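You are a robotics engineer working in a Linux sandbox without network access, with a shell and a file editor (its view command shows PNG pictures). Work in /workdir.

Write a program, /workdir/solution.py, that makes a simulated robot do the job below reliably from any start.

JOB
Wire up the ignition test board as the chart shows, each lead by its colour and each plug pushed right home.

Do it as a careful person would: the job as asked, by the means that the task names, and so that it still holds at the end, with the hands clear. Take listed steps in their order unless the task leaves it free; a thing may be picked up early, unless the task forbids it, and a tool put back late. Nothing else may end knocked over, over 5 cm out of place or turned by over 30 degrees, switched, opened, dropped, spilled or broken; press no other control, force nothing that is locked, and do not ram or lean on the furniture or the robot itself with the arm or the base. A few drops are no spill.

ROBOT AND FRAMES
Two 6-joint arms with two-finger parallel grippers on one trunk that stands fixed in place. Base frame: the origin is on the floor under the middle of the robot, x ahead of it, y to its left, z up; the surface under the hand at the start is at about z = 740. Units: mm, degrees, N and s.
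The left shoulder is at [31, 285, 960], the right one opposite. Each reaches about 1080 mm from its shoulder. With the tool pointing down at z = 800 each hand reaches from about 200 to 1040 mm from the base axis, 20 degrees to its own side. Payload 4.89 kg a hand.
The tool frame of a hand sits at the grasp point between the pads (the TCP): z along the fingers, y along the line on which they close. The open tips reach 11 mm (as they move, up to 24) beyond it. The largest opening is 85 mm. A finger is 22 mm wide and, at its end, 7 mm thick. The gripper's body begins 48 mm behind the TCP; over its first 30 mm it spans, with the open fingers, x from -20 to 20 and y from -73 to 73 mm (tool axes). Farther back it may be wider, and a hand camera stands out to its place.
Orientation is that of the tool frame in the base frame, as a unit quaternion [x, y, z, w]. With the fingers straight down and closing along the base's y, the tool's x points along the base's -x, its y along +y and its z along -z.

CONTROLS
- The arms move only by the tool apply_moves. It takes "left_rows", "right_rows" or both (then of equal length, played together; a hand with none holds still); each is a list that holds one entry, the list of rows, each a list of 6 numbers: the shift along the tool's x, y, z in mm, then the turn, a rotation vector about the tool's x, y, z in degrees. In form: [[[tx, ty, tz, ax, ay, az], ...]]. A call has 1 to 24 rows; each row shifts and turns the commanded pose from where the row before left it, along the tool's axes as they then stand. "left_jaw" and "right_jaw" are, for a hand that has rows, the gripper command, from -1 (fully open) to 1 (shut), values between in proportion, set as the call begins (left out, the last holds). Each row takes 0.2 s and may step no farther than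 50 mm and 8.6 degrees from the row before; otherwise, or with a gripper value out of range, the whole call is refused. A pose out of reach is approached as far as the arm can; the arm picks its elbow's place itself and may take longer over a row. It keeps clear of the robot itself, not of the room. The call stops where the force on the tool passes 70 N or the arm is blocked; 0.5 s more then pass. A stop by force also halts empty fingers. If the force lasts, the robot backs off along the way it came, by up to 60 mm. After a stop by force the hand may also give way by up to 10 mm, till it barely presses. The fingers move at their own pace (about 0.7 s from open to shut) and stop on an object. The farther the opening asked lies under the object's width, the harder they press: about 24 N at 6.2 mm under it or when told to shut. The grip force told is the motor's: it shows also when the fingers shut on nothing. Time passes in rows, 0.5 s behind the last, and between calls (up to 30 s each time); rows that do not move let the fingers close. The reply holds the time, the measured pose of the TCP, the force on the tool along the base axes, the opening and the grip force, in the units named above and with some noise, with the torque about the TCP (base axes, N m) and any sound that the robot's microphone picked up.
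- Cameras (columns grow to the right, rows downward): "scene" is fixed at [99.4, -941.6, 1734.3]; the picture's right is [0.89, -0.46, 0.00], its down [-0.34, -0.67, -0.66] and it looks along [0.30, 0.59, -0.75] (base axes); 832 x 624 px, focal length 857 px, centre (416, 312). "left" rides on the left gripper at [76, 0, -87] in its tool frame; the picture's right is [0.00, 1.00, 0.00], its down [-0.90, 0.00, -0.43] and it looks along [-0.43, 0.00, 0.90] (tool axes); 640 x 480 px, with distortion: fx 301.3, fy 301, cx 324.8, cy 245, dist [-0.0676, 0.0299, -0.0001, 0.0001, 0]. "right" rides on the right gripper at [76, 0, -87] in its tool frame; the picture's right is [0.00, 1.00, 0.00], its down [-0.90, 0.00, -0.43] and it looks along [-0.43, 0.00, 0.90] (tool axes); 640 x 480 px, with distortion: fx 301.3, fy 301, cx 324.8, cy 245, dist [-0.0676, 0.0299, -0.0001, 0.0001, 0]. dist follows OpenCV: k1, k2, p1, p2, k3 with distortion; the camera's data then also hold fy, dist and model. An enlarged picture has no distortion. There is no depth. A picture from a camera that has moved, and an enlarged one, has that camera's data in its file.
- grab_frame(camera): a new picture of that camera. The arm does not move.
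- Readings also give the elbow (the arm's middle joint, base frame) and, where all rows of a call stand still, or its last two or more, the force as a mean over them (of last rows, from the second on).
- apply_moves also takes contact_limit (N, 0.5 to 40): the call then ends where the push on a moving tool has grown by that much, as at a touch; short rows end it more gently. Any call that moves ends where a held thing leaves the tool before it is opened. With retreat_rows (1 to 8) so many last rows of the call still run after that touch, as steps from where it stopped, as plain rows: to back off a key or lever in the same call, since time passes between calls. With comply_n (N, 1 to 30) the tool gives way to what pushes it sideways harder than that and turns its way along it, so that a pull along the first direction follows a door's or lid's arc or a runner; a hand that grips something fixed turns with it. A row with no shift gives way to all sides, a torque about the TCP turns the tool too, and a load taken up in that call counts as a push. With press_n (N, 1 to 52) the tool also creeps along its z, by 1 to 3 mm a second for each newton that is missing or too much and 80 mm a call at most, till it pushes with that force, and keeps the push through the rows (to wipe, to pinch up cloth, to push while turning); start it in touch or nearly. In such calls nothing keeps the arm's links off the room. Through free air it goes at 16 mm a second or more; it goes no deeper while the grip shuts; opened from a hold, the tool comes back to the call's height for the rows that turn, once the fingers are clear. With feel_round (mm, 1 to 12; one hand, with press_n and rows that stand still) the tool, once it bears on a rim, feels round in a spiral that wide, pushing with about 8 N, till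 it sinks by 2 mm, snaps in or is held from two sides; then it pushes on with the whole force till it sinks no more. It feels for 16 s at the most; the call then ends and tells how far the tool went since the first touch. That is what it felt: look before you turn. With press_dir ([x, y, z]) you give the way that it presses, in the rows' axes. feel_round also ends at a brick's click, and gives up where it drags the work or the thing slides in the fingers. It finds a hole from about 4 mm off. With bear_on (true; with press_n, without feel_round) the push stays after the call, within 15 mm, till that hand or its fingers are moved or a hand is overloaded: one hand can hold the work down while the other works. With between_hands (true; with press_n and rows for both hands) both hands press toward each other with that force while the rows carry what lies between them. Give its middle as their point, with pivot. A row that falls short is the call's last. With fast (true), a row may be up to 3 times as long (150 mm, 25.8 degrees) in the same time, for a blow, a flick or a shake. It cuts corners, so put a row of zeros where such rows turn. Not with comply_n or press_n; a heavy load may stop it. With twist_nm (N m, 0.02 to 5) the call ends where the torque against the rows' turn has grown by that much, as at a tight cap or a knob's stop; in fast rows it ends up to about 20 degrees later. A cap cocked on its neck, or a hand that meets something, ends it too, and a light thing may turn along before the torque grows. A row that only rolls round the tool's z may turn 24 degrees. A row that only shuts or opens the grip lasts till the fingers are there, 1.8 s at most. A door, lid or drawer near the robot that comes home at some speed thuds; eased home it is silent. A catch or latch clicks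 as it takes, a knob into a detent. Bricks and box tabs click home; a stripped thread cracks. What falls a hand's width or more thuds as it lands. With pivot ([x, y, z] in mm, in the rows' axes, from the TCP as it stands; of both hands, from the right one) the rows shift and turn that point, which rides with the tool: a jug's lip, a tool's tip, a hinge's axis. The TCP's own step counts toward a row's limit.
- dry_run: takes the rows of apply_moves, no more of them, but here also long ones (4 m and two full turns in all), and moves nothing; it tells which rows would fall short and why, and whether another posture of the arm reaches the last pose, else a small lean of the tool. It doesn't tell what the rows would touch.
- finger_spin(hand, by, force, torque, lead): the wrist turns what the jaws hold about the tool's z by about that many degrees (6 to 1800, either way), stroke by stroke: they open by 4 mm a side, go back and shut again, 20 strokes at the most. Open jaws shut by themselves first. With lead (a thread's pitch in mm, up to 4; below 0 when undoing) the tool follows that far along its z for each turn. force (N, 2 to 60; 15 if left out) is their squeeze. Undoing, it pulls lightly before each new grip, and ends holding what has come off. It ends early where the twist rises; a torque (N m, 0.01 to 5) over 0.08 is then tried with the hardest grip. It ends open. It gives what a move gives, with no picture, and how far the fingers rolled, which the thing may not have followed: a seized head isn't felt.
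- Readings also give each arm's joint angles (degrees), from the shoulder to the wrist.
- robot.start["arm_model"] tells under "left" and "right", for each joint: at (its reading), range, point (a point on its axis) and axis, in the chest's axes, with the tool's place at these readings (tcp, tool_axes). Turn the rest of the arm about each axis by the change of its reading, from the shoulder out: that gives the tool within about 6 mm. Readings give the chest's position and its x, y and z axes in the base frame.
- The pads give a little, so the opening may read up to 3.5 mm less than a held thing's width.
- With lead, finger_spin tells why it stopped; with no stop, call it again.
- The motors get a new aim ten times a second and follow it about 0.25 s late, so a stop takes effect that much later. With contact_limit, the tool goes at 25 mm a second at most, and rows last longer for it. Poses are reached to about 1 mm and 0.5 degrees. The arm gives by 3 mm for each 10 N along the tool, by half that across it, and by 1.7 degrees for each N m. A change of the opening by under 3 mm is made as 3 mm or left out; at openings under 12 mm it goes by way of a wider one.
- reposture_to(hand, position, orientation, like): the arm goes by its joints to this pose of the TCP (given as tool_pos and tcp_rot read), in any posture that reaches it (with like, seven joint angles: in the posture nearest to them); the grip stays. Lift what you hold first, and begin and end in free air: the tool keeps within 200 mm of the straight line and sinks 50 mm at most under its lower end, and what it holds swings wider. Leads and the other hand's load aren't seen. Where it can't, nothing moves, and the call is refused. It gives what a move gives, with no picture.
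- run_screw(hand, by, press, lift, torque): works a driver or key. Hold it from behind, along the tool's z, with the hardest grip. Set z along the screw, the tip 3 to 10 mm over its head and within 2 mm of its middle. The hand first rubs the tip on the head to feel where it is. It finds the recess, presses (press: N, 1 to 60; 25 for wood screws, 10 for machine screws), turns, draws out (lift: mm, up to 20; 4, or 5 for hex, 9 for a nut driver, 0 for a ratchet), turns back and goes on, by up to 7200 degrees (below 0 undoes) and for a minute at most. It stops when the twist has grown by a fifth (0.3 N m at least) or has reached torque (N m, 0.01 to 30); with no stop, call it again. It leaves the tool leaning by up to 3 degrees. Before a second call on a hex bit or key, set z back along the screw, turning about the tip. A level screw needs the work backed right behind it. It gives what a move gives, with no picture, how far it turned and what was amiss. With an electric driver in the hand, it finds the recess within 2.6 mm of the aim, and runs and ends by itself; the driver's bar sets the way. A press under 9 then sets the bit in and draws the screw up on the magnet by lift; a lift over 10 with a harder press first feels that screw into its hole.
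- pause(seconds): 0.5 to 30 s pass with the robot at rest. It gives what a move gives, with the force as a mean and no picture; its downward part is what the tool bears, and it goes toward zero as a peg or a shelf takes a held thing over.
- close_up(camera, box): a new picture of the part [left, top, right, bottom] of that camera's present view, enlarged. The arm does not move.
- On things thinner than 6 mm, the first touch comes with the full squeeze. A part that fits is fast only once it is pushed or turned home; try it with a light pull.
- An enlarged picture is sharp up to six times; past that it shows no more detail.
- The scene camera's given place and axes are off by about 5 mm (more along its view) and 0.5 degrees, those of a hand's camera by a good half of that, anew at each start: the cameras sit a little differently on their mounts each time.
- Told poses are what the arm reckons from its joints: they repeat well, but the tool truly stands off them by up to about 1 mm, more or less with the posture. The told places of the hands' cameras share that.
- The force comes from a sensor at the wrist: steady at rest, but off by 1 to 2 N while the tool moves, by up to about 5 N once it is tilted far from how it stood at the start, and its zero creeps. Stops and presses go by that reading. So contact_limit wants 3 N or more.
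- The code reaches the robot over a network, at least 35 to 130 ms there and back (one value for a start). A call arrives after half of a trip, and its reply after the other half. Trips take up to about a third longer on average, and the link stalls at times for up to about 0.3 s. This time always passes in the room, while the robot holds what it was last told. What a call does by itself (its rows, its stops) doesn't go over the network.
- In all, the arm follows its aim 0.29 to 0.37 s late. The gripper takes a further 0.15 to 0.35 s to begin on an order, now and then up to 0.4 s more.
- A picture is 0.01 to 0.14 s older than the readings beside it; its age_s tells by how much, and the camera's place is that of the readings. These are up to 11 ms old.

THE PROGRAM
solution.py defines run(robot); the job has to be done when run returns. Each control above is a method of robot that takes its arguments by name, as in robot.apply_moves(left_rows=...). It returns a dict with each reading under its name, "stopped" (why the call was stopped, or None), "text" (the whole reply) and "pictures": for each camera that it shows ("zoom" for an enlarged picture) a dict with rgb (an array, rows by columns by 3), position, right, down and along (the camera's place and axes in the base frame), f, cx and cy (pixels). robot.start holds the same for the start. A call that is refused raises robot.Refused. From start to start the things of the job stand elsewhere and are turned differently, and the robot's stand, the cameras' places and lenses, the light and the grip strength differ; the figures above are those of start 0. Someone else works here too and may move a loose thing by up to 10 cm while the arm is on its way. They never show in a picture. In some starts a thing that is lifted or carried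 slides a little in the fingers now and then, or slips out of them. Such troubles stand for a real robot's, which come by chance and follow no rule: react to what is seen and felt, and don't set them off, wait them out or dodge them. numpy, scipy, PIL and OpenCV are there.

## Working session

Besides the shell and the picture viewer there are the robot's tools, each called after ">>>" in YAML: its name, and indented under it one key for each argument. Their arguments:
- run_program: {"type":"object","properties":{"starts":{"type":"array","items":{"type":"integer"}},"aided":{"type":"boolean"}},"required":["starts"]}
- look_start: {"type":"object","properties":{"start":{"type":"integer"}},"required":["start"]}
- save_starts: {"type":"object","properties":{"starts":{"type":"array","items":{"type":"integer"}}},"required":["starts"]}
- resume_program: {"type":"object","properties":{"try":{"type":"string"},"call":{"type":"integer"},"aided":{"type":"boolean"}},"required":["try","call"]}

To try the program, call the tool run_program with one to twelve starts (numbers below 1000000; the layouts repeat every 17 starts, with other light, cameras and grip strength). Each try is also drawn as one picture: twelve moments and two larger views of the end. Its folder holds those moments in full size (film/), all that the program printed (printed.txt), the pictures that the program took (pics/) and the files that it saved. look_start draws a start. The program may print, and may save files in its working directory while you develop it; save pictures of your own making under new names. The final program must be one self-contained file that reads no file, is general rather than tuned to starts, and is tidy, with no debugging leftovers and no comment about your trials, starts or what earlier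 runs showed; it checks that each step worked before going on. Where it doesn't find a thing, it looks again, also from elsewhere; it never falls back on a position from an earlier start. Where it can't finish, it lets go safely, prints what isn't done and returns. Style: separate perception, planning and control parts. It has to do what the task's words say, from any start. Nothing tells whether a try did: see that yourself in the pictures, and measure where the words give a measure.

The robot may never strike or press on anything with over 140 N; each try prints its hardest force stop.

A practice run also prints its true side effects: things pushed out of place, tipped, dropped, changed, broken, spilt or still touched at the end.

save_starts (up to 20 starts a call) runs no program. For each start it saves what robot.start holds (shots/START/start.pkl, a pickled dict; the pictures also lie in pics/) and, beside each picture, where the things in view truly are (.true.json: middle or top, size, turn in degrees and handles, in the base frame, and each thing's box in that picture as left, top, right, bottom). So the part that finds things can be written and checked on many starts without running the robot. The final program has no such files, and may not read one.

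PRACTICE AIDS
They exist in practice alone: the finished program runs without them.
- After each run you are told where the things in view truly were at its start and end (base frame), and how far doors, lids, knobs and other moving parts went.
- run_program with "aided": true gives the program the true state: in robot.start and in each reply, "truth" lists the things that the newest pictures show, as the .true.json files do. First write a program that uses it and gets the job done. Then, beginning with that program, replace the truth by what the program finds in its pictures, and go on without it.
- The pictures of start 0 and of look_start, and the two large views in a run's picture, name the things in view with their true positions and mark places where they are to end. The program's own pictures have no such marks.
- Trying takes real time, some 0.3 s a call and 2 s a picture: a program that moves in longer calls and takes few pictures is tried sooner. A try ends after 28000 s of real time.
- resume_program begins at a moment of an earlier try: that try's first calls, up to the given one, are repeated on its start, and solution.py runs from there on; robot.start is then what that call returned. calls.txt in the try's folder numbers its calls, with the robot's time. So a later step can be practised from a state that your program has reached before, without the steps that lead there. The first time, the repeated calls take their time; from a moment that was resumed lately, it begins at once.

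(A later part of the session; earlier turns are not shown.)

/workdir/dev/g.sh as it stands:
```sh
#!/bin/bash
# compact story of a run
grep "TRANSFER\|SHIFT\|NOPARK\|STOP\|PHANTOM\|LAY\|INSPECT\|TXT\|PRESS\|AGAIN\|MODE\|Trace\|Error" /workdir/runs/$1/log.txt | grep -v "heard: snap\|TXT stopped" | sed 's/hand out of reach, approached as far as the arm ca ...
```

>>> run_program:
  starts: [34,38,39,41,47,50]
  aided: true

```text
start 34: the program ran to its end; ended at 1055 s after 785 calls; force stops 0; side effects: none; picture: runs/020_start34/film.png
truly, at the start (base frame, mm): yellow lead middle [470.0, 137.0, 742.0]; yellow plug middle [470.0, 298.0, 746.0], turned 180.0 degrees; yellow plug middle [469.0, -22.0, 746.0], turned 180.0 degrees; black lead middle [412.0, 112.0, 742.0]; black plug middle [420.0, 271.0, 746.0], turned 177.0 degrees; black plug middle [404.0, -48.0, 746.0], turned 177.0 degrees; blue lead middle [359.0, 60.0, 742.0]; blue plug middle [378.0, 218.0, 746.0], turned 173.0 degrees; blue plug middle [340.0, -99.0, 746.0], turned 173.0 degrees; green lead middle [447.0, -297.0, 742.0]; green plug middle [466.0, -138.0, 746.0], turned 173.0 degrees; green plug middle [428.0, -456.0, 746.0], turned 173.0 degrees; red lead middle [396.0, -298.0, 742.0]; red plug middle [416.0, -139.0, 746.0], turned 173.0 degrees; red plug middle [375.0, -456.0, 746.0], turned 173.0 degrees; wiring chart middle [818.0, -119.0, 873.0], turned -94.0 degrees
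truly, at the end (base frame, mm): yellow lead middle [606.0, 203.0, 875.0]; yellow plug middle [581.0, 250.0, 791.0], turned -15.0 degrees; yellow plug middle [581.0, 165.0, 791.0], turned 175.0 degrees; black lead middle [587.0, 100.0, 818.0]; black plug middle [581.0, 10.0, 791.0], turned 12.0 degrees; black plug middle [582.0, 126.0, 797.0], turned 178.0 degrees; blue lead middle [596.0, 7.0, 825.0]; blue plug middle [581.0, 85.0, 791.0], turned 2.0 degrees; blue plug middle [581.0, -80.0, 791.0], turned -104.0 degrees; green lead middle [567.0, -200.0, 819.0]; green plug middle [581.0, -210.0, 791.0], turned -5.0 degrees; green plug middle [581.0, -120.0, 791.0], turned 158.0 degrees; red lead middle [584.0, -271.0, 820.0]; red plug middle [581.0, -355.0, 791.0], turned 16.0 degrees; red plug middle [581.0, -250.0, 791.0], turned 179.0 degrees; scrap tray middle [545.0, 625.0, 754.0], turned -90.0 degrees
All five leads are plugged in as the chart shows.
[785 t1055 p213] cpu 54 MB 402 T 11 S 0 P 23

start 38: the program ran to its end; ended at 1343 s after 862 calls; force stops 0; side effects: none; picture: runs/020_start38/film.png
truly, at the start (base frame, mm): yellow lead middle [303.0, 44.0, 742.0]; yellow plug middle [338.0, 201.0, 746.0], turned -6.0 degrees; yellow plug middle [252.0, -108.0, 746.0], turned 161.0 degrees; black lead middle [363.0, 102.0, 742.0]; black plug middle [371.0, 261.0, 746.0], turned 179.0 degrees; black plug middle [355.0, -58.0, 746.0], turned 177.0 degrees; blue lead middle [242.0, 178.0, 742.0]; blue plug middle [229.0, 337.0, 746.0], turned -175.0 degrees; blue plug middle [256.0, 18.0, 746.0], turned -175.0 degrees; green lead middle [288.0, -204.0, 742.0]; green plug middle [305.0, -45.0, 746.0], turned 174.0 degrees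; green plug middle [271.0, -363.0, 746.0], turned 174.0 degrees; red lead middle [348.0, -267.0, 742.0]; red plug middle [389.0, -112.0, 746.0], turned 165.0 degrees; red plug middle [307.0, -421.0, 746.0], turned 165.0 degrees; wiring chart middle [722.0, -20.0, 873.0], turned -91.0 degrees
truly, at the end (base frame, mm): yellow lead middle [469.0, 171.0, 818.0]; yellow plug middle [481.0, 165.0, 791.0], turned 5.0 degrees; yellow plug middle [481.0, 250.0, 791.0], turned 176.0 degrees; black lead middle [502.0, 48.0, 868.0]; black plug middle [481.0, 125.0, 791.0], turned -4.0 degrees; black plug middle [481.0, 10.0, 791.0], turned 162.0 degrees; blue lead middle [513.0, -6.0, 839.0]; blue plug middle [481.0, 85.0, 791.0], turned 41.0 degrees; blue plug middle [481.0, -80.0, 791.0], turned -167.0 degrees; green lead middle [492.0, -160.0, 880.0]; green plug middle [481.0, -120.0, 791.0], turned 16.0 degrees; green plug middle [481.0, -210.0, 791.0], turned -121.0 degrees; red lead middle [463.0, -329.0, 831.0]; red plug middle [481.0, -250.0, 793.0], turned -31.0 degrees; red plug middle [481.0, -355.0, 791.0], turned -30.0 degrees; scrap tray middle [445.0, 625.0, 754.0], turned -90.0 degrees
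All five leads are plugged in as the chart shows.
[862 t1343 p233] cpu 74 MB 388 T 11 S 5 P 23

start 39: the program ran to its end; ended at 1178 s after 780 calls; force stops 0; side effects: none; picture: runs/020_start39/film.png
truly, at the start (base frame, mm): yellow lead middle [372.0, 202.0, 742.0]; yellow plug middle [357.0, 361.0, 746.0], turned -175.0 degrees; yellow plug middle [385.0, 44.0, 746.0], turned -176.0 degrees; black lead middle [391.0, 253.0, 744.0]; black plug middle [411.0, 411.0, 746.0], turned -2.0 degrees; black plug middle [325.0, 113.0, 746.0], turned 144.0 degrees; blue lead middle [312.0, 269.0, 742.0]; blue plug middle [348.0, 425.0, 746.0], turned 167.0 degrees; blue plug middle [276.0, 113.0, 746.0], turned 167.0 degrees; green lead middle [300.0, -145.0, 743.0]; green plug middle [341.0, 11.0, 746.0], turned -12.0 degrees; green plug middle [269.0, -302.0, 746.0], turned 179.0 degrees; red lead middle [290.0, -180.0, 742.0]; red plug middle [262.0, -25.0, 746.0], turned -172.0 degrees; red plug middle [313.0, -335.0, 746.0], turned -1.0 degrees; wiring chart middle [757.0, -44.0, 873.0], turned -90.0 degrees
truly, at the end (base frame, mm): yellow lead middle [508.0, 258.0, 874.0]; yellow plug middle [481.0, 300.0, 791.0], turned 20.0 degrees; yellow plug middle [481.0, 215.0, 791.0], turned -178.0 degrees; black lead middle [507.0, 108.0, 870.0]; black plug middle [481.0, 175.0, 791.0], turned 15.0 degrees; black plug middle [481.0, 60.0, 791.0], turned -134.0 degrees; blue lead middle [500.0, 39.0, 861.0]; blue plug middle [481.0, 135.0, 791.0], turned 1.0 degrees; blue plug middle [481.0, -30.0, 791.0], turned -164.0 degrees; green lead middle [510.0, -116.0, 873.0]; green plug middle [481.0, -70.0, 791.0], turned 14.0 degrees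; green plug middle [481.0, -160.0, 791.0], turned 167.0 degrees; red lead middle [481.0, -222.0, 823.0]; red plug middle [481.0, -305.0, 791.0], turned 3.0 degrees; red plug middle [481.0, -200.0, 796.0], turned 178.0 degrees; scrap tray middle [445.0, 675.0, 754.0], turned -90.0 degrees
Not done: the plug in REGULATOR DC wasn't seen to be home
[780 t1178 p203] cpu 49 MB 396 T 10 S 0 P 24

start 41: the program ran to its end; ended at 1206 s after 789 calls; force stops 0; side effects: none; picture: runs/020_start41/film.png
truly, at the start (base frame, mm): yellow lead middle [363.0, 146.0, 742.0]; yellow plug middle [361.0, 306.0, 746.0], turned -179.0 degrees; yellow plug middle [366.0, -14.0, 746.0], turned -179.0 degrees; black lead middle [275.0, 128.0, 742.0]; black plug middle [301.0, 286.0, 746.0], turned 171.0 degrees; black plug middle [249.0, -30.0, 746.0], turned 171.0 degrees; blue lead middle [322.0, 279.0, 742.0]; blue plug middle [349.0, 436.0, 746.0], turned 170.0 degrees; blue plug middle [294.0, 121.0, 746.0], turned 170.0 degrees; green lead middle [406.0, -125.0, 742.0]; green plug middle [409.0, 34.0, 746.0], turned 179.0 degrees; green plug middle [402.0, -285.0, 746.0], turned 179.0 degrees; red lead middle [300.0, -178.0, 742.0]; red plug middle [331.0, -21.0, 746.0], turned 169.0 degrees; red plug middle [268.0, -335.0, 746.0], turned 169.0 degrees; wiring chart middle [747.0, 14.0, 873.0], turned -88.0 degrees
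truly, at the end (base frame, mm): yellow lead middle [505.0, 252.0, 875.0]; yellow plug middle [481.0, 300.0, 791.0], turned 14.0 degrees; yellow plug middle [481.0, 215.0, 791.0], turned 178.0 degrees; black lead middle [500.0, 97.0, 866.0]; black plug middle [481.0, 175.0, 791.0], turned 20.0 degrees; black plug middle [481.0, 60.0, 791.0], turned 150.0 degrees; blue lead middle [508.0, 39.0, 856.0]; blue plug middle [481.0, 135.0, 791.0], turned 0.0 degrees; blue plug middle [482.0, -30.0, 791.0], turned -161.0 degrees; green lead middle [477.0, -77.0, 831.0]; green plug middle [481.0, -160.0, 791.0], turned 21.0 degrees; green plug middle [481.0, -70.0, 791.0], turned -174.0 degrees; red lead middle [479.0, -211.0, 832.0]; red plug middle [481.0, -305.0, 791.0], turned -38.0 degrees; red plug middle [481.0, -199.0, 791.0], turned -120.0 degrees; base gasket middle [320.0, -708.0, 760.0], turned -90.0 degrees
All five leads are plugged in as the chart shows.
[789 t1205 p207] cpu 54 MB 410 T 10 S 2 P 24

start 47: the program ran to its end; ended at 1513 s after 1103 calls; force stops 0; side effects: none; picture: runs/020_start47/film.png
truly, at the start (base frame, mm): yellow lead middle [352.0, 101.0, 742.0]; yellow plug middle [375.0, 259.0, 746.0], turned -9.0 degrees; yellow plug middle [328.0, -57.0, 746.0], turned 172.0 degrees; black lead middle [334.0, 242.0, 744.0]; black plug middle [370.0, 397.0, 746.0], turned -14.0 degrees; black plug middle [297.0, 87.0, 746.0], turned 166.0 degrees; blue lead middle [307.0, 179.0, 742.0]; blue plug middle [270.0, 329.0, 746.0], turned 5.0 degrees; blue plug middle [350.0, 30.0, 749.0], turned 175.0 degrees; green lead middle [378.0, -157.0, 742.0]; green plug middle [387.0, 3.0, 746.0], turned 177.0 degrees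; green plug middle [369.0, -316.0, 746.0], turned 177.0 degrees; red lead middle [318.0, -300.0, 742.0]; red plug middle [341.0, -142.0, 746.0], turned 172.0 degrees; red plug middle [295.0, -458.0, 746.0], turned 172.0 degrees; wiring chart middle [754.0, -63.0, 873.0], turned -98.0 degrees
truly, at the end (base frame, mm): yellow lead middle [549.0, 248.0, 834.0]; yellow plug middle [481.0, 300.0, 792.0], turned 179.0 degrees; black lead middle [500.0, 97.0, 868.0]; black plug middle [481.0, 175.0, 791.0], turned 15.0 degrees; black plug middle [481.0, 60.0, 791.0], turned 163.0 degrees; blue lead middle [503.0, 47.0, 862.0]; blue plug middle [481.0, 135.0, 791.0], turned 40.0 degrees; blue plug middle [481.0, -30.0, 791.0], turned -167.0 degrees; green lead middle [480.0, -150.0, 817.0]; green plug middle [481.0, -160.0, 791.0], turned -2.0 degrees; green plug middle [481.0, -70.0, 791.0], turned -161.0 degrees; red lead middle [474.0, -213.0, 821.0]; red plug middle [481.0, -305.0, 792.0], turned -13.0 degrees; red plug middle [481.0, -200.0, 791.0], turned -138.0 degrees; scrap tray middle [445.0, 675.0, 754.0], turned -90.0 degrees; base gasket middle [320.0, -708.0, 760.0], turned -90.0 degrees
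Not done: no yellow plug in CDI COIL
[1103 t1513 p363] cpu 111 MB 435 T 10 S 1 P 24

start 50: the program ran to its end; ended at 1010 s after 765 calls; force stops 0; side effects: none; picture: runs/020_start50/film.png
truly, at the start (base frame, mm): yellow lead middle [455.0, 134.0, 742.0]; yellow plug middle [457.0, 289.0, 746.0], turned -13.0 degrees; yellow plug middle [455.0, -20.0, 746.0], turned 170.0 degrees; black lead middle [466.0, 229.0, 744.0]; black plug middle [519.0, 380.0, 746.0], turned -17.0 degrees; black plug middle [409.0, 79.0, 746.0], turned 159.0 degrees; blue lead middle [357.0, 209.0, 742.0]; blue plug middle [332.0, 367.0, 746.0], turned -171.0 degrees; blue plug middle [382.0, 51.0, 746.0], turned -171.0 degrees; green lead middle [470.0, -312.0, 742.0]; green plug middle [470.0, -152.0, 746.0], turned -180.0 degrees; green plug middle [471.0, -472.0, 746.0], turned -180.0 degrees; red lead middle [359.0, -304.0, 742.0]; red plug middle [385.0, -146.0, 746.0], turned 171.0 degrees; red plug middle [333.0, -462.0, 746.0], turned 171.0 degrees; wiring chart middle [817.0, -97.0, 873.0], turned -90.0 degrees
truly, at the end (base frame, mm): yellow lead middle [607.0, 206.0, 874.0]; yellow plug middle [581.0, 250.0, 791.0], turned -14.0 degrees; yellow plug middle [581.0, 165.0, 791.0], turned -179.0 degrees; black lead middle [608.0, 50.0, 866.0]; black plug middle [581.0, 125.0, 791.0], turned 15.0 degrees; black plug middle [581.0, 10.0, 791.0], turned -161.0 degrees; blue lead middle [571.0, 24.0, 833.0]; blue plug middle [581.0, -80.0, 791.0], turned 40.0 degrees; blue plug middle [581.0, 85.0, 791.0], turned 172.0 degrees; green lead middle [609.0, -167.0, 873.0]; green plug middle [581.0, -120.0, 791.0], turned -11.0 degrees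; green plug middle [581.0, -210.0, 791.0], turned -176.0 degrees; red lead middle [584.0, -271.0, 822.0]; red plug middle [581.0, -355.0, 791.0], turned 9.0 degrees; red plug middle [581.0, -250.0, 791.0], turned -178.0 degrees; scrap tray middle [545.0, 625.0, 754.0], turned -90.0 degrees
All five leads are plugged in as the chart shows.
[765 t1010 p205] cpu 49 MB 405 T 10 S 1 P 24
```

```bash
cd /workdir && for s in 34; do grep "TRANSFER\|MODE\|AGAIN\|LOOSEN\|COMB\|standing\|INSPECT\|STOP\|TXT\|push " runs/020_start$s/log.txt | cut -c1-215; done
```

```text
[30 t45 p15] TRANSFER red [ 700.3 -204.9    6. ] yaw-97 tilt0 s0.64 REGULATOR DC c0.20 right 45 0
[55 t87 p22]   MODE regrip
[59 t89 p24]   push True False -0.9/-1 5.7/4 6.4/8 6.4/0 F [ 2.3 -1.3  0. ]
[64 t93 p26]   standing red 4.25  err[ 1.2 -1.9 -5. ] truetilt89
[71 t104 p26]   TXT heard: snap
[76 t110 p26]   AGAIN True 46.3/-2/o22 8.2/-1/o22 8.1/-1/o22 8.1/-1/o12 7.7/9/o12 6.9/12/o12 2.7/10/o12* 2.3/15/o12 0.7/17/o12 0.8/2/o12 0.1/0/o22 37.0/-2/o22 F [ 2.  -1.  -1.6]
[78 t110 p28]   standing red -1.0  err[ 1.2 -0.9  0. ] truetilt90
[80 t116 p28] TRANSFER -> True
[86 t123 p31] TRANSFER red [ 378.5 -159.9    6.3] yaw145 tilt1 s0.53 BATTERY PLUS c0.00 right 45 0
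[109 t159 p38]   MODE loosen1
[111 t162 p38]   TXT heard: snap
[114 t166 p38]   push True True -2.4/-1 3.8/4 7.3/14 11.2/11* 11.4/16 12.3/20 13.7/23 F [-0.9 -0.4 23.1]
[119 t170 p40]   standing red -0.5  err[ 1.4 -0.9  0. ] truetilt89
[128 t184 p40]   LOOSEN
[128 t184 p40]   AGAIN False 41.7/-2/o22 4.5/-1/o22 4.4/-0/o22 4.4/-1/o12 8.3/3/o12 8.4/1/o12 8.4/1/o12 7.1/-1/o22 45.1/-2/o22 F [ 2.6 -1.1 -1.5]
[128 t184 p40]   COMB -12
[128 t184 p40]   AGAIN False  F [ 2.6 -1.1 -1.5]
[130 t184 p42]   standing red 0.75  err[ 1.4 -0.9 -1. ] truetilt89
[143 t202 p42]   AGAIN True 43.0/-1/o22 4.3/-1/o22 5.6/-1/o22 4.3/-1/o22 4.4/-1/o22 4.4/-1/o12 3.6/9/o12 3.4/16/o12 2.5/18/o12 1.1/21/o12 1.3/2/o12 0.0/-1/o22 37.7/-2/o22 F [ 2.1 -1.2 -1.7]
[145 t202 p44]   standing red -0.5  err[ 1.4 -0.9  0. ] truetilt89
[147 t208 p44] TRANSFER -> True
[155 t215 p49] TRANSFER black [ 292.4 -177.4    6. ] yaw-92 tilt-0 s0.57 CDI KEY c0.21 left 45 0
[180 t255 p56]   MODE late
[184 t258 p58]   push True False -1.8/0 4.0/7 5.9/8 6.0/2 F [2.7 1.7 1.8]
[189 t262 p60]   standing black 5.0  err[ 0.7 -0.9 -6. ] truetilt89
[191 t267 p60] TRANSFER -> True
[198 t274 p64] TRANSFER black [ -16.9 -142.2    6. ] yaw159 tilt0 s0.44 SWITCH OFF c0.04 left 45 0
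[220 t308 p71]   MODE loosen2
[222 t311 p71]   TXT heard: snap
[226 t317 p71]   push True True -2.0/1 4.1/6 8.0/14 12.7/9* 12.7/14 12.8/19 14.1/21 15.7/22 F [-0.4  2.8 22.2]
[231 t321 p73]   standing black -1.0  err[ 0.9 -0.9  0. ] truetilt90
[243 t337 p73]   LOOSEN
[243 t337 p73]   AGAIN False 45.8/0/o22 5.4/1/o22 4.5/1/o22 4.5/1/o22 4.6/1/o12 5.6/-7/o12 6.5/-6/o12 11.3/2/o12 11.0/6/o12 11.0/3/o12 10.4/1/o22 51.0/1/o22 F [1.4 2.2 0.8]
[249 t347 p73]   COMB -12
[249 t347 p73]   AGAIN False 17.6/1/o22 17.7/1/o22 18.5/1/o22 2.2/1/o22 18.3/0/o22 51.3/1/o22 F [2.  2.2 0.8]
[251 t347 p75]   standing black 5.5  err[ 0.9 -0.9 -6. ] truetilt89
[265 t366 p75]   AGAIN True 50.2/1/o22 9.7/1/o22 9.6/1/o22 9.7/1/o22 9.6/1/o22 9.5/1/o12 8.5/10/o12 8.0/12/o12 3.5/9/o12 3.4/14/o12 3.3/18/o12 3.4/2/o12 3.4/1/o22 43.9/1/o22 F [1.7 2.1 0.7]
[267 t366 p77]   standing black -1.0  err[ 0.9 -0.9  0. ] truetilt90
[280 t383 p77]   LOOSEN
[280 t383 p77]   AGAIN False 44.9/0/o22 5.0/1/o22 4.8/1/o22 3.8/1/o22 3.9/1/o22 3.9/1/o12 4.9/-7/o12 7.0/-7/o12 10.8/1/o12 10.5/5/o12 10.4/3/o12 9.8/1/o22 50.3/1/o22 F [1.8 1.6 0.6]
[285 t392 p77]   COMB 12
[285 t392 p77]   AGAIN False 17.8/1/o22 18.0/0/o22 1.9/1/o22 18.1/0/o22 50.8/1/o22 F [1.8 1.8 0.8]
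[287 t392 p79]   standing black 6.0  err[ 0.9 -0.9 -6. ] truetilt89
[299 t410 p79]   AGAIN True 50.7/1/o22 10.0/1/o22 10.0/1/o22 10.0/1/o12 9.0/10/o12 8.1/12/o12 7.4/15/o12 3.4/13/o12 3.3/18/o12 3.5/2/o12 3.5/1/o22 43.5/1/o22 F [1.9 2.2 0.7]
[301 t410 p81]   standing black -1.0  err[ 0.9 -0.9  0. ] truetilt88
[303 t415 p81] TRANSFER -> True
[309 t422 p84] TRANSFER blue [ 344.  -241.1    6.1] yaw-97 tilt-0 s0.68 CDI PULSE c0.24 left 45 0
[320 t441 p87]   STOP stopped in row 15 (left hand): the held thing left the tool; the commanded pose is now the measured one
[320 t441 p87]   TXT stopped in row 15 (left hand): the held thing left the tool; the commanded pose is now the measured one
[322 t444 p87] TRANSFER -> False
[328 t451 p90] TRANSFER blue [  27.3 -203.2    6. ] yaw131 tilt-0 s0.56 CDI PULSE c0.41 left 45 0
[349 t483 p97]   MODE again
[351 t486 p97]   TXT heard: snap
[355 t492 p97]   push True False -1.6/2 3.5/7 7.3/15 11.6/10* 11.6/17 11.7/21 14.9/20 16.1/23 F [-0.1  4.6 23. ]
[360 t496 p99]   standing blue -0.5  err[ 0.7 -0.9  0. ] truetilt89
[371 t512 p99]   AGAIN True 43.6/0/o22 4.6/2/o22 4.7/1/o22 4.7/2/o12 4.5/12/o12 4.4/16/o12 3.0/20/o12 0.5/20/o12 0.8/4/o12 0.3/2/o22 39.4/0/o22 F [2.2 2.4 0.3]
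[373 t512 p101]   standing blue -0.75  err[ 0.7 -0.9  0. ] truetilt90
[375 t517 p101] TRANSFER -> True
[381 t524 p104] TRANSFER blue [ 299.8 -123.8    6.6] yaw-140 tilt3 s0.58 STATOR PULSE c0.00 right 45 0
[419 t590 p115]   TXT the right tool went since the first touch: [3.6, 0.9, -4.5]
[420 t592 p115]   push False False -2.1/-2 1.3/10 1.2/-0 5.7/7 -8.3/-2 F [ 1.5 -1.  -2.4]
[437 t607 p121]   MODE regrip
[441 t609 p123]   push True False -1.8/-2 4.4/4 6.2/7 6.2/-1 F [ 3.  -0.9 -1.1]
[446 t613 p125]   standing blue 5.0  err[ 1.  -0.9 -5. ] truetilt89
[453 t623 p125]   TXT heard: snap
[458 t630 p125]   AGAIN True 37.9/-3/o22 8.9/-2/o22 8.9/-2/o22 8.9/-2/o12 8.6/9/o12 7.3/13/o12 3.2/9/o12* 3.1/14/o12 1.8/17/o12 1.9/2/o12 0.6/-2/o22 29.4/-2/o22 F [ 2.8 -0.8 -2.4]
[460 t630 p127]   standing blue -0.75  err[ 1.  -0.9  0. ] truetilt90
[462 t636 p127] TRANSFER -> True
[469 t642 p131] TRANSFER yellow [ 266.6 -112.2    7.4] yaw-91 tilt2 s0.53 CDI COIL c0.67 left 45 0
[493 t681 p138]   MODE loosen1
[495 t684 p138]   TXT heard: snap
[497 t687 p138]   push True True -1.3/1 3.8/7 7.5/16 11.7/12* 11.9/18 13.4/21 F [-1.4  4.4 21.1]
[502 t691 p140]   standing yellow -0.75  err[ 0.6 -0.9  0. ] truetilt88
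[514 t706 p140]   LOOSEN
[514 t706 p140]   AGAIN False 41.6/0/o22 3.9/1/o22 3.9/1/o22 4.9/0/o22 4.8/0/o22 5.0/1/o12 6.0/-8/o12 7.5/-7/o12 7.5/-7/o12 7.5/-2/o12 7.7/0/o22 45.1/0/o22 F [2.5 2.2 0.4]
[514 t706 p140]   COMB -12
[514 t706 p140]   AGAIN False  F [2.5 2.2 0.4]
[516 t706 p142]   standing yellow 1.75  err[ 0.6 -0.9 -2. ] truetilt88
[529 t724 p142]   AGAIN True 44.4/1/o22 6.2/1/o22 6.1/1/o22 5.2/1/o22 5.3/2/o22 5.2/1/o12 4.2/8/o12 3.0/10/o12 2.8/16/o12 1.0/18/o12 1.2/4/o12 0.2/1/o22 37.7/1/o22 F [2.  2.1 0.7]
[531 t724 p144]   standing yellow -0.5  err[ 0.6 -0.9  0. ] truetilt88
[533 t730 p144] TRANSFER -> True
[546 t746 p151] TRANSFER yellow [ -55.9 -104.4    6.3] yaw148 tilt2 s0.36 COIL IN c0.00 left 45 0
[566 t776 p158]   MODE late
[570 t779 p160]   push True False -1.5/1 4.2/6 6.2/9 6.2/2 F [1.8 2.2 1.7]
[575 t783 p162]   standing yellow 4.75  err[ 0.5 -0.9 -6. ] truetilt89
[577 t789 p162] TRANSFER -> True
[583 t796 p165] TRANSFER green [ 393.3 -115.2    6. ] yaw82 tilt0 s0.54 REGULATOR AC c0.81 right 45 0
[607 t832 p172]   MODE loosen2
[609 t836 p172]   TXT heard: snap
[612 t840 p172]   push True True -1.4/-1 5.0/4 7.6/14 11.7/11* 11.7/15 13.4/16 14.9/20 F [-0.1 -2.6 19.6]
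[617 t844 p174]   standing green -0.75  err[ 1.2 -0.9  0. ] truetilt89
[629 t860 p174]   LOOSEN
[629 t860 p174]   AGAIN False 42.5/-2/o22 4.5/-1/o22 4.5/-1/o22 4.5/-1/o22 4.5/-1/o12 4.6/-8/o12 7.1/-10/o12 8.0/-10/o12 7.9/-4/o12 7.8/0/o12 7.0/-2/o22 45.0/-2/o22 F [ 1.7 -1.1 -1.6]
[629 t860 p174]   COMB -12
[629 t860 p174]   AGAIN False  F [ 1.7 -1.1 -1.6]
[631 t860 p176]   standing green 2.5  err[ 1.2 -0.9 -3. ] truetilt89
[645 t879 p176]   AGAIN True 44.4/-1/o22 5.9/-1/o22 7.0/-1/o22 6.1/-1/o22 6.0/-1/o22 6.2/-1/o12 4.3/6/o12 2.9/9/o12 2.8/12/o12 1.7/17/o12 0.4/20/o12 0.5/2/o12 0.2/1/o22 37.8/-2/o22 F [ 2.2 -1.  -1.8]
[647 t879 p178]   standing green -0.5  err[ 1.2 -0.9  0. ] truetilt89
[658 t893 p178]   LOOSEN
[658 t893 p178]   AGAIN False 42.1/-2/o22 4.1/-1/o22 4.1/-1/o22 4.1/-1/o12 5.2/-10/o12 6.4/-9/o12 11.0/-1/o12 10.1/3/o12 10.2/1/o12 9.3/-1/o22 47.4/-2/o22 F [ 2.2 -0.9 -1.5]
[658 t893 p178]   COMB 12
[658 t893 p178]   AGAIN False  F [ 2.2 -0.9 -1.5]
[660 t893 p180]   standing green 5.5  err[ 1.2 -0.9 -6. ] truetilt89
[673 t911 p180]   AGAIN True 47.5/-1/o22 9.4/-1/o22 9.5/-1/o22 9.5/-1/o22 9.5/-2/o12 8.6/7/o12 7.4/11/o12 3.0/8/o12 2.9/12/o12 2.7/16/o12 2.8/1/o12 1.8/-1/o22 39.7/-2/o22 F [ 2.  -1.  -1.7]
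[675 t911 p182]   standing green -0.5  err[ 1.2 -0.9  0. ] truetilt88
[677 t917 p182] TRANSFER -> True
[683 t924 p185] TRANSFER green [ 655.7 -122.5    6.1] yaw-136 tilt1 s0.52 STATOR CHARGE c0.00 right 45 0
[708 t958 p192]   MODE again
[710 t962 p192]   TXT heard: snap
[713 t966 p192]   push True False -1.5/-1 4.1/4 7.7/12 12.0/7* 12.0/11 13.1/17 15.6/16 F [ 2.3  0.4 16.5]
[718 t970 p194]   standing green -0.75  err[ 1.  -0.9  0. ] truetilt90
[729 t985 p194]   AGAIN True 43.3/-2/o22 5.0/-1/o22 5.1/-1/o22 5.1/-1/o12 4.9/10/o12 4.9/14/o12 3.6/18/o12 1.0/18/o12 1.1/1/o12 -0.0/-0/o22 38.5/-1/o22 F [ 1.8 -0.6 -1.4]
[731 t985 p196]   standing green -0.75  err[ 1.  -0.9  0. ] truetilt90
[733 t991 p196] TRANSFER -> True
[735 t994 p197]   standing yellow 6.5  err[ 0.5 -0.9 -6. ] truetilt89
[737 t996 p198]   standing yellow 5.75  err[ 0.5 -0.9 -6. ] truetilt89
[739 t999 p199]   standing yellow 7.5  err[ 0.5 -0.9 -6. ] truetilt89
[741 t1001 p200]   standing yellow 8.5  err[ 0.5 -0.9 -6. ] truetilt89
[751 t1016 p200]   TXT heard: snap
[756 t1023 p200]   AGAIN True 51.0/1/o22 10.3/1/o22 10.1/1/o22 9.1/1/o22 9.1/1/o22 9.2/1/o12 8.5/11/o12 7.4/15/o12 3.3/11/o12* 3.2/16/o12 3.2/23/o12 3.3/4/o12 2.2/2/o22 43.1/0/o22 F [1.8 2.2 0.5]
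[759 t1026 p201]   standing yellow 0.5  err[ 0.5 -0.9  0. ] truetilt90
[761 t1027 p202]   standing yellow 1.0  err[ 0.6 -0.9  0. ] truetilt89
[763 t1029 p203]   standing black 7.0  err[-0.3 -1.9 -6. ] truetilt86
[765 t1031 p204]   standing black 6.5  err[-0.3 -1.9 -6. ] truetilt86
[767 t1034 p205]   standing black 7.0  err[-0.3 -1.9 -6. ] truetilt86
[769 t1036 p206]   standing black -2.0  err[-0.3 -1.9 -6. ] truetilt86
[771 t1038 p207]   standing blue -0.25  err[ 0.7 -0.9  0. ] truetilt90
[773 t1040 p208]   standing black 0.25  err[ 0.9 -0.9  0. ] truetilt89
[776 t1046 p209]   standing blue -0.25  err[ 1.  -0.9  0. ] truetilt90
[778 t1047 p210]   standing green 0.0  err[ 1.  -0.9  0. ] truetilt90
[780 t1049 p211]   standing green 0.25  err[ 1.2 -0.9  0. ] truetilt89
[782 t1050 p212]   standing red -0.75  err[ 1.2 -0.9  0. ] truetilt90
[784 t1052 p213]   standing red -0.25  err[ 1.4 -0.9  0. ] truetilt89
[784 t1052 p213] INSPECT []
```

```bash
cd /workdir && grep "TRANSFER\|MODE\|AGAIN\|LOOSEN\|COMB\|standing\|INSPECT\|STOP\|TXT\|push " runs/020_start38/log.txt | grep -A14 "REGULATOR DC\|INSPECT" | cut -c1-215;  tail -22 runs/020_start38/log.txt | cut -c1-200; echo; tail -20 runs/020_start39/log.txt | cut -c1-200
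```

```text
[153 t240 p47] TRANSFER red [368.  -93.1   6.3] yaw75 tilt-1 s0.51 REGULATOR DC c0.48 right 45 -15
[176 t280 p54]   MODE late
[180 t283 p56]   push True False -1.4/-2 4.3/5 6.2/7 6.2/2 F [-0.8 -0.2  1.9]
[185 t288 p58]   standing red 4.75  err[-0.2  2.1 -5. ] truetilt89
[187 t295 p58] TRANSFER -> True
[229 t372 p69] TRANSFER red [ 546.2 -159.8    6.6] yaw172 tilt3 s0.53 BATTERY PLUS c0.00 left 45 -30
[251 t411 p76]   MODE loosen2
[254 t416 p76]   TXT heard: snap
[257 t421 p76]   push True True -1.5/-0 3.4/5 6.7/12 7.4/15 11.2/12* 11.2/16 11.2/20 11.2/23 F [ 0.5  4.4 23.3]
[262 t426 p78]   standing red -0.75  err[-0.1  2.1 -0. ] truetilt89
[271 t440 p78]   TXT heard: pop
[275 t446 p78]   LOOSEN
[275 t446 p78]   AGAIN False 41.4/-1/o22 5.3/-0/o22 4.3/-0/o22 4.2/-1/o22 4.2/-0/o22 4.3/-0/o12 4.9/-8/o12 7.2/-9/o12 13.9/0/o12 13.4/2/o12 13.3/1/o12 12.9/-1/o22 49.8/-1/o22 F [ 1.6  0.1 -1.2]
[275 t446 p78]   COMB -12
[275 t446 p78]   AGAIN False  F [ 1.6  0.1 -1.2]
--
[327 t522 p91] INSPECT []
[369 t602 p103]   TXT heard: thud
[393 t639 p112] TRANSFER black [  -5.2 -110.     6.1] yaw89 tilt0 s0.47 CDI KEY c0.48 left 45 0
[416 t682 p119]   MODE again
[418 t686 p119]   TXT heard: snap
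[418 t686 p119]   push True False -1.6/1 3.9/6 7.7/16 11.9/13* F [ 0.   2.3 12.7]
[423 t690 p121]   standing black -1.25  err[-0.5  2.1 -0. ] truetilt90
[434 t707 p121]   AGAIN True 42.3/0/o22 4.2/1/o22 4.4/1/o22 4.4/1/o22 4.5/1/o12 4.4/13/o12 4.3/18/o12 4.2/25/o12 4.4/3/o12 3.2/1/o22 41.5/0/o22 F [0.7 1.4 0.3]
[436 t707 p123]   standing black -1.5  err[-0.5  2.1 -0. ] truetilt89
[438 t714 p123] TRANSFER -> True
[445 t721 p127] TRANSFER black [ 307.8 -120.8    6.6] yaw-154 tilt3 s0.45 SWITCH OFF c0.00 left 45 0
[469 t760 p134]   MODE regrip
[473 t763 p136]   push True False -2.0/1 4.1/7 6.0/9 6.0/2 F [1.2 1.5 1.8]
[478 t768 p138]   standing black 4.75  err[-0.4  2.1 -6. ] truetilt89
[485 t780 p138]   TXT heard: snap
--
[861 t1340 p233] INSPECT []
[822 t1283 p221]   standing yellow 5.5  err[-0.6  2.1 -5. ] truetilt89
[824 t1285 p222]   standing yellow 5.75  err[-0.6  2.1 -5. ] truetilt89
[824 t1285 p222]   nogo left [405.9 295.  941. ] -30 38 at [405.9 209.3 940.8]
[824 t1285 p222]   nogo right [405.9 295.  941. ] -30 38 at [ 405.6 -430.8  901.8]
[826 t1288 p223]   standing yellow 7.0  err[-0.6  2.1 -5. ] truetilt89
[834 t1302 p223]   TXT heard: snap
[839 t1310 p223]   AGAIN True 47.3/2/o22 9.2/1/o22 9.2/1/o22 9.3/2/o12 8.9/11/o12 7.8/15/o12 3.8/12/o12* 3.7/17/o12 3.6/25/o12 3.8/4/o12 3.9/1/o22 40.1/1/o22 F [0.9 2.5 0.8]
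[842 t1314 p224]   standing yellow -0.25  err[-0.6  2.1 -0. ] truetilt89
[844 t1316 p225]   standing yellow 0.0  err[-0.6  2.1 -0. ] truetilt89
[846 t1318 p226]   standing black -0.75  err[-0.5  2.1 -0. ] truetilt90
[848 t1320 p227]   standing blue 0.25  err[-0.5  2.1 -0. ] truetilt89
[850 t1322 p228]   standing black 0.0  err[-0.4  2.1 -0. ] truetilt90
[850 t1322 p228]   nogo right [394.7 -78.  941. ] 0 38 at [ 405.6 -430.9  901.8]
[853 t1330 p229]   standing blue -0.25  err[-0.3  2.1 -0. ] truetilt90
[855 t1332 p230]   standing green -0.25  err[-0.3  2.1 -0. ] truetilt90
[857 t1334 p231]   standing green -0.25  err[-0.2  2.1 -0. ] truetilt89
[859 t1336 p232]   standing red 1.5  err[-0.2  2.1 -2. ] truetilt89
[859 t1336 p232]   nogo right [ 394.9 -353.   941. ] 0 38 at [ 394.4 -248.5  940.7]
[859 t1336 p232]   nogo left [ 394.9 -353.   941. ] 0 38 at [ 380.9  519.9 1029.2]
[861 t1340 p233]   standing red -0.5  err[-0.1  2.1 -0. ] truetilt89
[861 t1340 p233] INSPECT []
[862 t1343 p233] cpu 74 MB 388

[746 t1110 p196]   nogo left [ 405.8 -242.8  941. ] 30 38 at [ 382.3  520.2 1029.1]
[748 t1113 p197]   standing red 5.25  err[-0.7  0.1 -6. ] truetilt89
[750 t1116 p198]   standing red 10.0  err[-0.7  0.1 -6. ] truetilt89
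[750 t1116 p198]   nogo left [ 424.5 -184.1  855.7] -15 46 at [ 382.2  520.3 1029.1]
[765 t1144 p198]   AGAIN True 47.7/3/o22 9.8/3/o22 9.3/3/o22 9.3/3/o22 9.5/3/o12 9.1/13/o12 8.6/16/o12 7.8/19/o12 6.7/21/o12 4.3/22/o12 4.2/6/o12 3.2/3/o22 41.2/2/o22 F [2.8 2.7 1.6]
[766 t1145 p198]   nogo right [ 394.3 -199.8  941. ] 0 38 at [ 381.7 -520.1 1030.1]
[769 t1153 p199]   standing red 5.5  err[-0.7  0.1 -5. ] truetilt88
[769 t1153 p199]   nogo right [ 405.8 -242.8  941. ] 30 38 at [ 392.3 -199.7  941.5]
[769 t1153 p199]   nogo left [ 405.8 -242.8  941. ] 30 38 at [ 383.7  521.  1029. ]
[772 t1161 p200]   standing red 5.25  err[-0.7  0.1 -5. ] truetilt88
[772 t1161 p200]   nogo right [ 405.9 -156.8  941. ] -30 38 at [ 382.1 -519.9 1029.6]
[775 t1170 p201]   standing red 5.25  err[-0.7  0.1 -5. ] truetilt88
[777 t1172 p202]   standing red 7.0  err[-0.7  0.1 -5. ] truetilt88
[777 t1172 p202]   nogo right [ 394.2 -304.8  941. ] 0 38 at [ 458.3 -199.5  962.9]
[777 t1172 p202]   nogo left [ 394.2 -304.8  941. ] 0 38 at [ 376.7  519.2 1031.2]
[777 t1172 p202]   nogo right [ 405.7 -347.8  941. ] 30 38 at [ 458.3 -199.5  962.9]
[777 t1172 p202]   nogo left [ 405.7 -347.8  941. ] 30 38 at [ 376.7  519.2 1031.2]
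[779 t1175 p203]   standing red 0.75  err[-0.8  0.1 -0. ] truetilt90
[779 t1175 p203] INSPECT ['REGULATOR DC']
[780 t1178 p203] cpu 49 MB 396
```

```bash
cd /workdir && dev/g.sh 020_start47 | grep -v "AGAIN" | tail -32; grep -n "yellow" runs/020_start47/log.txt | tail -50 | cut -c1-170 | head -40
```

```text
[32 t46 p17] TRANSFER black [ -90.6 -112.8 6. ] yaw75 tilt0 s0.53 CDI KEY c0.23 right 45 0
[56 t89 p24] MODE regrip
[85 t124 p31] NOPARK right [390.1 174.5 880.6]
[92 t137 p34] TRANSFER black [ 226.5 -176.2 6.1] yaw-169 tilt0 s0.40 SWITCH OFF c0.00 left 45 0
[113 t170 p41] MODE loosen1
[165 t239 p50] TRANSFER red [ 753.6 -185.2 6.2] yaw-98 tilt-1 s0.56 REGULATOR DC c0.89 right 45 60
[187 t277 p57] MODE late => True
[204 t297 p64] TRANSFER red [ 407. -147.7 6.6] yaw174 tilt2 s0.59 BATTERY PLUS c0.00 left 45 -30
[239 t344 p75] MODE loosen2
[315 t442 p88] TRANSFER blue [ -22.6 -211. 6.2] yaw93 tilt-0 s0.58 CDI PULSE c0.54 left 45 30
[345 t486 p95] MODE again
[376 t527 p102] TRANSFER blue [ 263.7 -148.6 6. ] yaw-172 tilt0 s0.63 STATOR PULSE c0.00 right 38 0
[398 t564 p109] MODE regrip
[430 t602 p118] TRANSFER green [302.9 -95.1 6.2] yaw84 tilt-1 s0.51 REGULATOR AC c0.58 right 45 0
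[455 t640 p125] MODE loosen1
[500 t697 p134] TRANSFER green [ 621.8 -105.5 6.1] yaw-146 tilt0 s0.58 STATOR CHARGE c0.00 right 38 0
[521 t729 p141] MODE late => True
[538 t748 p148] TRANSFER yellow [ 47.8 -106. 6.1] yaw80 tilt-1 s0.47 CDI COIL c1.10 right 45 15
[565 t789 p157] MODE loosen2
[582 t812 p159] TXT heard: pop
[697 t974 p188] INSPECT ['CDI COIL', 'REGULATOR DC']
[703 t982 p191] TRANSFER yellow [ 289.3 -107.6 6. ] yaw-132 tilt-0 s0.47 COIL IN c0.00 left 38 30
[728 t1019 p198] MODE again
[795 t1108 p215] INSPECT []
[879 t1208 p257] SHIFT yellow [16.4 99.5 77. ] open 16 to [-132.6 -129.3 68.4] yaw-35>-37 cost1.38
[1102 t1510 p363] INSPECT []
335:[855 t1179 p245]   stepped {'black': 0, 'red': 0, 'blue': 0, 'green': 0, 'yellow': 10} 60
336:[861 t1186 p248]   old  yellow
337:[867 t1193 p251]   ends yellow [58.9 71.8 18.8] yaw152 tilt-1 s0.53 w41
338:[867 t1193 p251]   stepped {'black': 0, 'red': 0, 'blue': 0, 'green': 0, 'yellow': 12} 62
339:[873 t1201 p254]   old  yellow
340:[879 t1208 p257]   ends yellow [59.1 72.3 17.6] yaw152 tilt-0 s0.55 w41
341:[879 t1208 p257] SHIFT yellow [16.4 99.5 77. ] open 16 to [-132.6 -129.3   68.4] yaw-35>-37 cost1.38
342:[882 t1214 p258]   track yellow [555.  241.3 757.7] yaw153 tilt-0 s0.83 d [-0.2  1.6  0. ]  err[ 0.7  1.1 -0.3] truetilt0
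343:[891 t1231 p258]   stepped {'black': 0, 'red': 0, 'blue': 0, 'green': 0, 'yellow': 13} 64
344:[897 t1237 p261]   old  yellow
345:[903 t1244 p264]   old  yellow
347:[909 t1252 p267]   old  yellow
348:[915 t1260 p270]   old  yellow
349:[915 t1260 p270]   stepped {'black': 0, 'red': 0, 'blue': 0, 'green': 0, 'yellow': 15} 70
350:[921 t1269 p273]   old  yellow
351:[927 t1276 p276]   old  yellow
353:[933 t1284 p279]   old  yellow
354:[939 t1292 p282]   old  yellow
355:[939 t1292 p282]   stepped {'black': 0, 'red': 0, 'blue': 0, 'green': 0, 'yellow': 17} 76
356:[945 t1301 p285]   old  yellow
357:[951 t1308 p288]   old  yellow
359:[957 t1316 p291]   old  yellow
360:[963 t1324 p294]   old  yellow
361:[963 t1324 p294]   stepped {'black': 0, 'red': 0, 'blue': 0, 'green': 0, 'yellow': 19} 81
362:[969 t1333 p297]   old  yellow
363:[975 t1340 p300]   old  yellow
365:[981 t1348 p303]   old  yellow
366:[987 t1356 p306]   old  yellow
367:[987 t1356 p306]   stepped {'black': 0, 'red': 0, 'blue': 0, 'green': 0, 'yellow': 21} 87
368:[993 t1365 p309]   old  yellow
369:[999 t1372 p312]   old  yellow
371:[1005 t1380 p315]   old  yellow
372:[1011 t1388 p318]   old  yellow
373:[1011 t1388 p318]   stepped {'black': 0, 'red': 0, 'blue': 0, 'green': 0, 'yellow': 23} 93
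374:[1017 t1397 p321]   old  yellow
375:[1023 t1404 p324]   old  yellow
377:[1029 t1412 p327]   old  yellow
378:[1035 t1420 p330]   old  yellow
379:[1035 t1420 p330]   stepped {'black': 0, 'red': 0, 'blue': 0, 'green': 0, 'yellow': 25} 99
380:[1041 t1429 p333]   old  yellow
```

```bash
cd /workdir && awk -F'[][ ]' '$2>=565 && $2<=800' runs/020_start47/log.txt | grep -v "nogo\|held\|track\|watch" | cut -c1-230 | head -50;  awk -F'[][ ]' '$2>=270 && $2<=330' runs/020_start38/log.txt | grep -v "nogo\|held\|track\|watch" | cut -c1-230
```

```text
[565 t789 p157]   MODE loosen2
[567 t792 p157]   TXT heard: snap
[570 t797 p157]   push True True -2.0/2 3.4/7 6.8/15 11.1/13* 11.1/17 11.1/22 11.1/26 F [-4.6 -4.6 26.3]
[575 t802 p159]   standing yellow -0.5  err[ 1.7 -0.7  0. ] truetilt89
[582 t812 p159]   TXT heard: pop
[586 t817 p159]   LOOSEN
[586 t817 p159]   AGAIN False 42.1/2/o22 4.6/2/o22 4.7/1/o22 4.7/1/o12 5.3/-7/o12 6.8/-7/o12 13.3/4/o12 12.2/6/o12 12.2/4/o12 11.4/1/o22 49.3/1/o22 F [-0.5  0.6  0.8]
[586 t817 p159]   COMB -12
[586 t817 p159]   AGAIN False  F [-0.5  0.6  0.8]
[588 t817 p161]   standing yellow 11.25  err[ -3.3  -1.7 -10. ] truetilt74
[595 t827 p161]   AGAIN False 49.4/1/o22 12.1/2/o22 12.1/1/o22 12.1/1/o0 12.1/1/o0 12.1/1/o22 49.3/1/o22 F [-0.5  0.5  1.1]
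[597 t827 p163]   standing yellow 11.75  err[-6.3 -1.7 -9. ] truetilt64
[605 t838 p163]   AGAIN False 50.2/1/o22 12.8/1/o22 11.7/2/o22 11.7/1/o22 11.8/1/o0 10.7/2/o0 10.7/1/o22 48.2/1/o22 F [-0.8  0.4  0.8]
[607 t838 p165]   standing yellow 11.75  err[-6.3 -1.7 -9. ] truetilt64
[609 t843 p165] TRANSFER -> True
[609 t843 p165]   stepped {'black': 0, 'red': 0, 'blue': 0, 'green': 0, 'yellow': 0} 45
[612 t851 p166]   standing yellow 11.5  err[-6.3 -1.7 -9. ] truetilt64
[614 t853 p167]   standing yellow None  err[-6.3 -1.7 -9. ] truetilt64
[616 t856 p168]   standing yellow 11.75  err[-6.3 -1.7 -9. ] truetilt64
[626 t875 p168]   AGAIN False 49.8/1/o22 11.3/2/o22 12.4/1/o22 12.4/1/o22 12.4/1/o0 12.4/1/o0 12.4/1/o22 50.0/1/o22 F [-0.8  0.6  1. ]
[630 t884 p169]   standing yellow 11.5  err[-6.3 -1.7 -9. ] truetilt64
[632 t886 p170]   standing yellow None  err[-6.3 -1.7 -9. ] truetilt64
[634 t888 p171]   standing yellow 11.75  err[-6.3 -1.7 -9. ] truetilt64
[636 t890 p172]   standing black -1.0  err[ 1.5 -0.7  0. ] truetilt90
[638 t892 p173]   standing blue 0.25  err[ 1.3 -0.7  0. ] truetilt90
[640 t894 p174]   standing black 0.5  err[ 1.  -0.7  0. ] truetilt90
[643 t901 p175]   standing blue -1.25  err[ 0.5 -0.7  0. ] truetilt90
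[645 t902 p176]   standing green 4.5  err[ 0.3 -0.7 -5. ] truetilt89
[647 t905 p177]   standing green 4.75  err[ 0.3 -0.7 -5. ] truetilt89
[649 t908 p178]   standing green 4.75  err[ 0.3 -0.7 -5. ] truetilt89
[651 t910 p179]   standing green 4.5  err[ 0.3 -0.7 -5. ] truetilt89
[659 t923 p179]   TXT heard: snap
[665 t931 p179]   AGAIN True 41.1/1/o22 8.7/2/o22 8.6/1/o22 8.7/1/o22 8.7/1/o12 7.8/12/o12 4.0/9/o12* 3.1/13/o12 3.0/20/o12 3.0/24/o12 3.1/4/o12 2.0/2/o22 35.2/1/o22 F [-0.7  0.4  1.2]
[668 t934 p180]   standing green -1.0  err[ 0.3 -0.7  0. ] truetilt90
[670 t936 p181]   standing green -0.75  err[-0.1 -0.7  0. ] truetilt88
[672 t938 p182]   standing red 6.0  err[-1.3 -0.7 -6. ] truetilt87
[674 t940 p183]   standing red 5.75  err[-1.3 -0.7 -6. ] truetilt87
[676 t942 p184]   standing red 8.25  err[-1.3 -0.7 -6. ] truetilt87
[688 t963 p184]   AGAIN True 47.7/2/o22 10.2/4/o22 10.1/4/o22 9.4/3/o22 9.2/4/o22 10.6/7/o12 10.4/20/o12 9.2/26/o12 9.8/11/o12 10.3/2/o22 45.6/1/o22 F [0.3 1.3 1. ]
[691 t967 p185]   standing red 6.25  err[-1.3 -1.7 -6. ] truetilt87
[693 t969 p186]   standing red 5.75  err[-1.3 -1.7 -6. ] truetilt87
[695 t972 p187]   standing red 8.0  err[-1.3 -1.7 -6. ] truetilt87
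[697 t974 p188]   standing red -0.5  err[-0.9 -0.7 -1. ] truetilt89
[697 t974 p188] INSPECT ['CDI COIL', 'REGULATOR DC']
[703 t982 p191]   ends yellow [ 289.3 -107.6    6. ] yaw-132 tilt-0 s0.47 w41
[703 t982 p191] TRANSFER yellow [ 289.3 -107.6    6. ] yaw-132 tilt-0 s0.47 COIL IN c0.00 left 38 30
[714 t998 p194]   pick (array([-0. ,  0. , 20.6]), 52) open 12.5 grip 42.5 z 766.9
[726 t1015 p198]   line_up True miss [0.1 0.4 3.6]
[728 t1019 p198]   MODE again
[729 t1020 p198]   TXT heard: snap
[271 t440 p78]   TXT heard: pop
[275 t446 p78]   LOOSEN
[275 t446 p78]   AGAIN False 41.4/-1/o22 5.3/-0/o22 4.3/-0/o22 4.2/-1/o22 4.2/-0/o22 4.3/-0/o12 4.9/-8/o12 7.2/-9/o12 13.9/0/o12 13.4/2/o12 13.3/1/o12 12.9/-1/o22 49.8/-1/o22 F [ 1.6  0.1 -1.2]
[275 t446 p78]   COMB -12
[275 t446 p78]   AGAIN False  F [ 1.6  0.1 -1.2]
[277 t446 p80]   standing red None  err[23.9 -4.9 -3. ] truetilt28
[285 t458 p80]   AGAIN False 41.3/0/o22 5.2/-0/o22 4.1/-0/o22 4.1/-0/o22 4.1/-0/o4 4.0/2/o4 3.2/-0/o22 39.5/-1/o22 F [ 1.2  0.3 -0.9]
[287 t458 p82]   standing red None  err[47.9 -5.9 41. ] truetilt-14
[294 t468 p82]   AGAIN False 40.5/-1/o22 4.2/-0/o22 4.1/-0/o22 4.2/-0/o0 3.1/0/o0 3.1/0/o22 40.0/-1/o22 F [ 1.6  0.8 -1.1]
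[296 t468 p84]   standing red None  err[47.9 -5.9 41. ] truetilt-14
[297 t470 p84]   NOPARK right [ 458.2 -481.6  954.7]
[299 t480 p84] TRANSFER -> True
[299 t480 p84]   stepped {'green': 0, 'red': 0} 37
[301 t483 p85]   standing green -0.75  err[-0.3  2.1 -0. ] truetilt90
[303 t485 p86]   standing green -0.75  err[-0.2  2.1 -0. ] truetilt89
[305 t487 p87]   standing red 5.75  err[-0.2  2.1 -6. ] truetilt89
[307 t489 p88]   standing red 6.25  err[-0.2  2.1 -6. ] truetilt89
[309 t492 p89]   standing red 7.0  err[-0.2  2.1 -6. ] truetilt89
[317 t506 p89]   TXT heard: snap
[322 t514 p89]   AGAIN True 47.8/-1/o22 10.1/-1/o22 10.0/-1/o22 10.1/-1/o12 9.2/10/o12 8.3/13/o12 4.4/12/o12* 4.3/18/o12 4.2/23/o12 4.4/1/o12 3.4/-1/o22 41.3/-2/o22 F [-1.3 -0.8 -1.6]
[325 t518 p90]   standing red -0.25  err[-0.2  2.1 -0. ] truetilt90
[327 t522 p91]   standing red None  err[47.9 -6.9 41. ] truetilt-14
[327 t522 p91] INSPECT []
```

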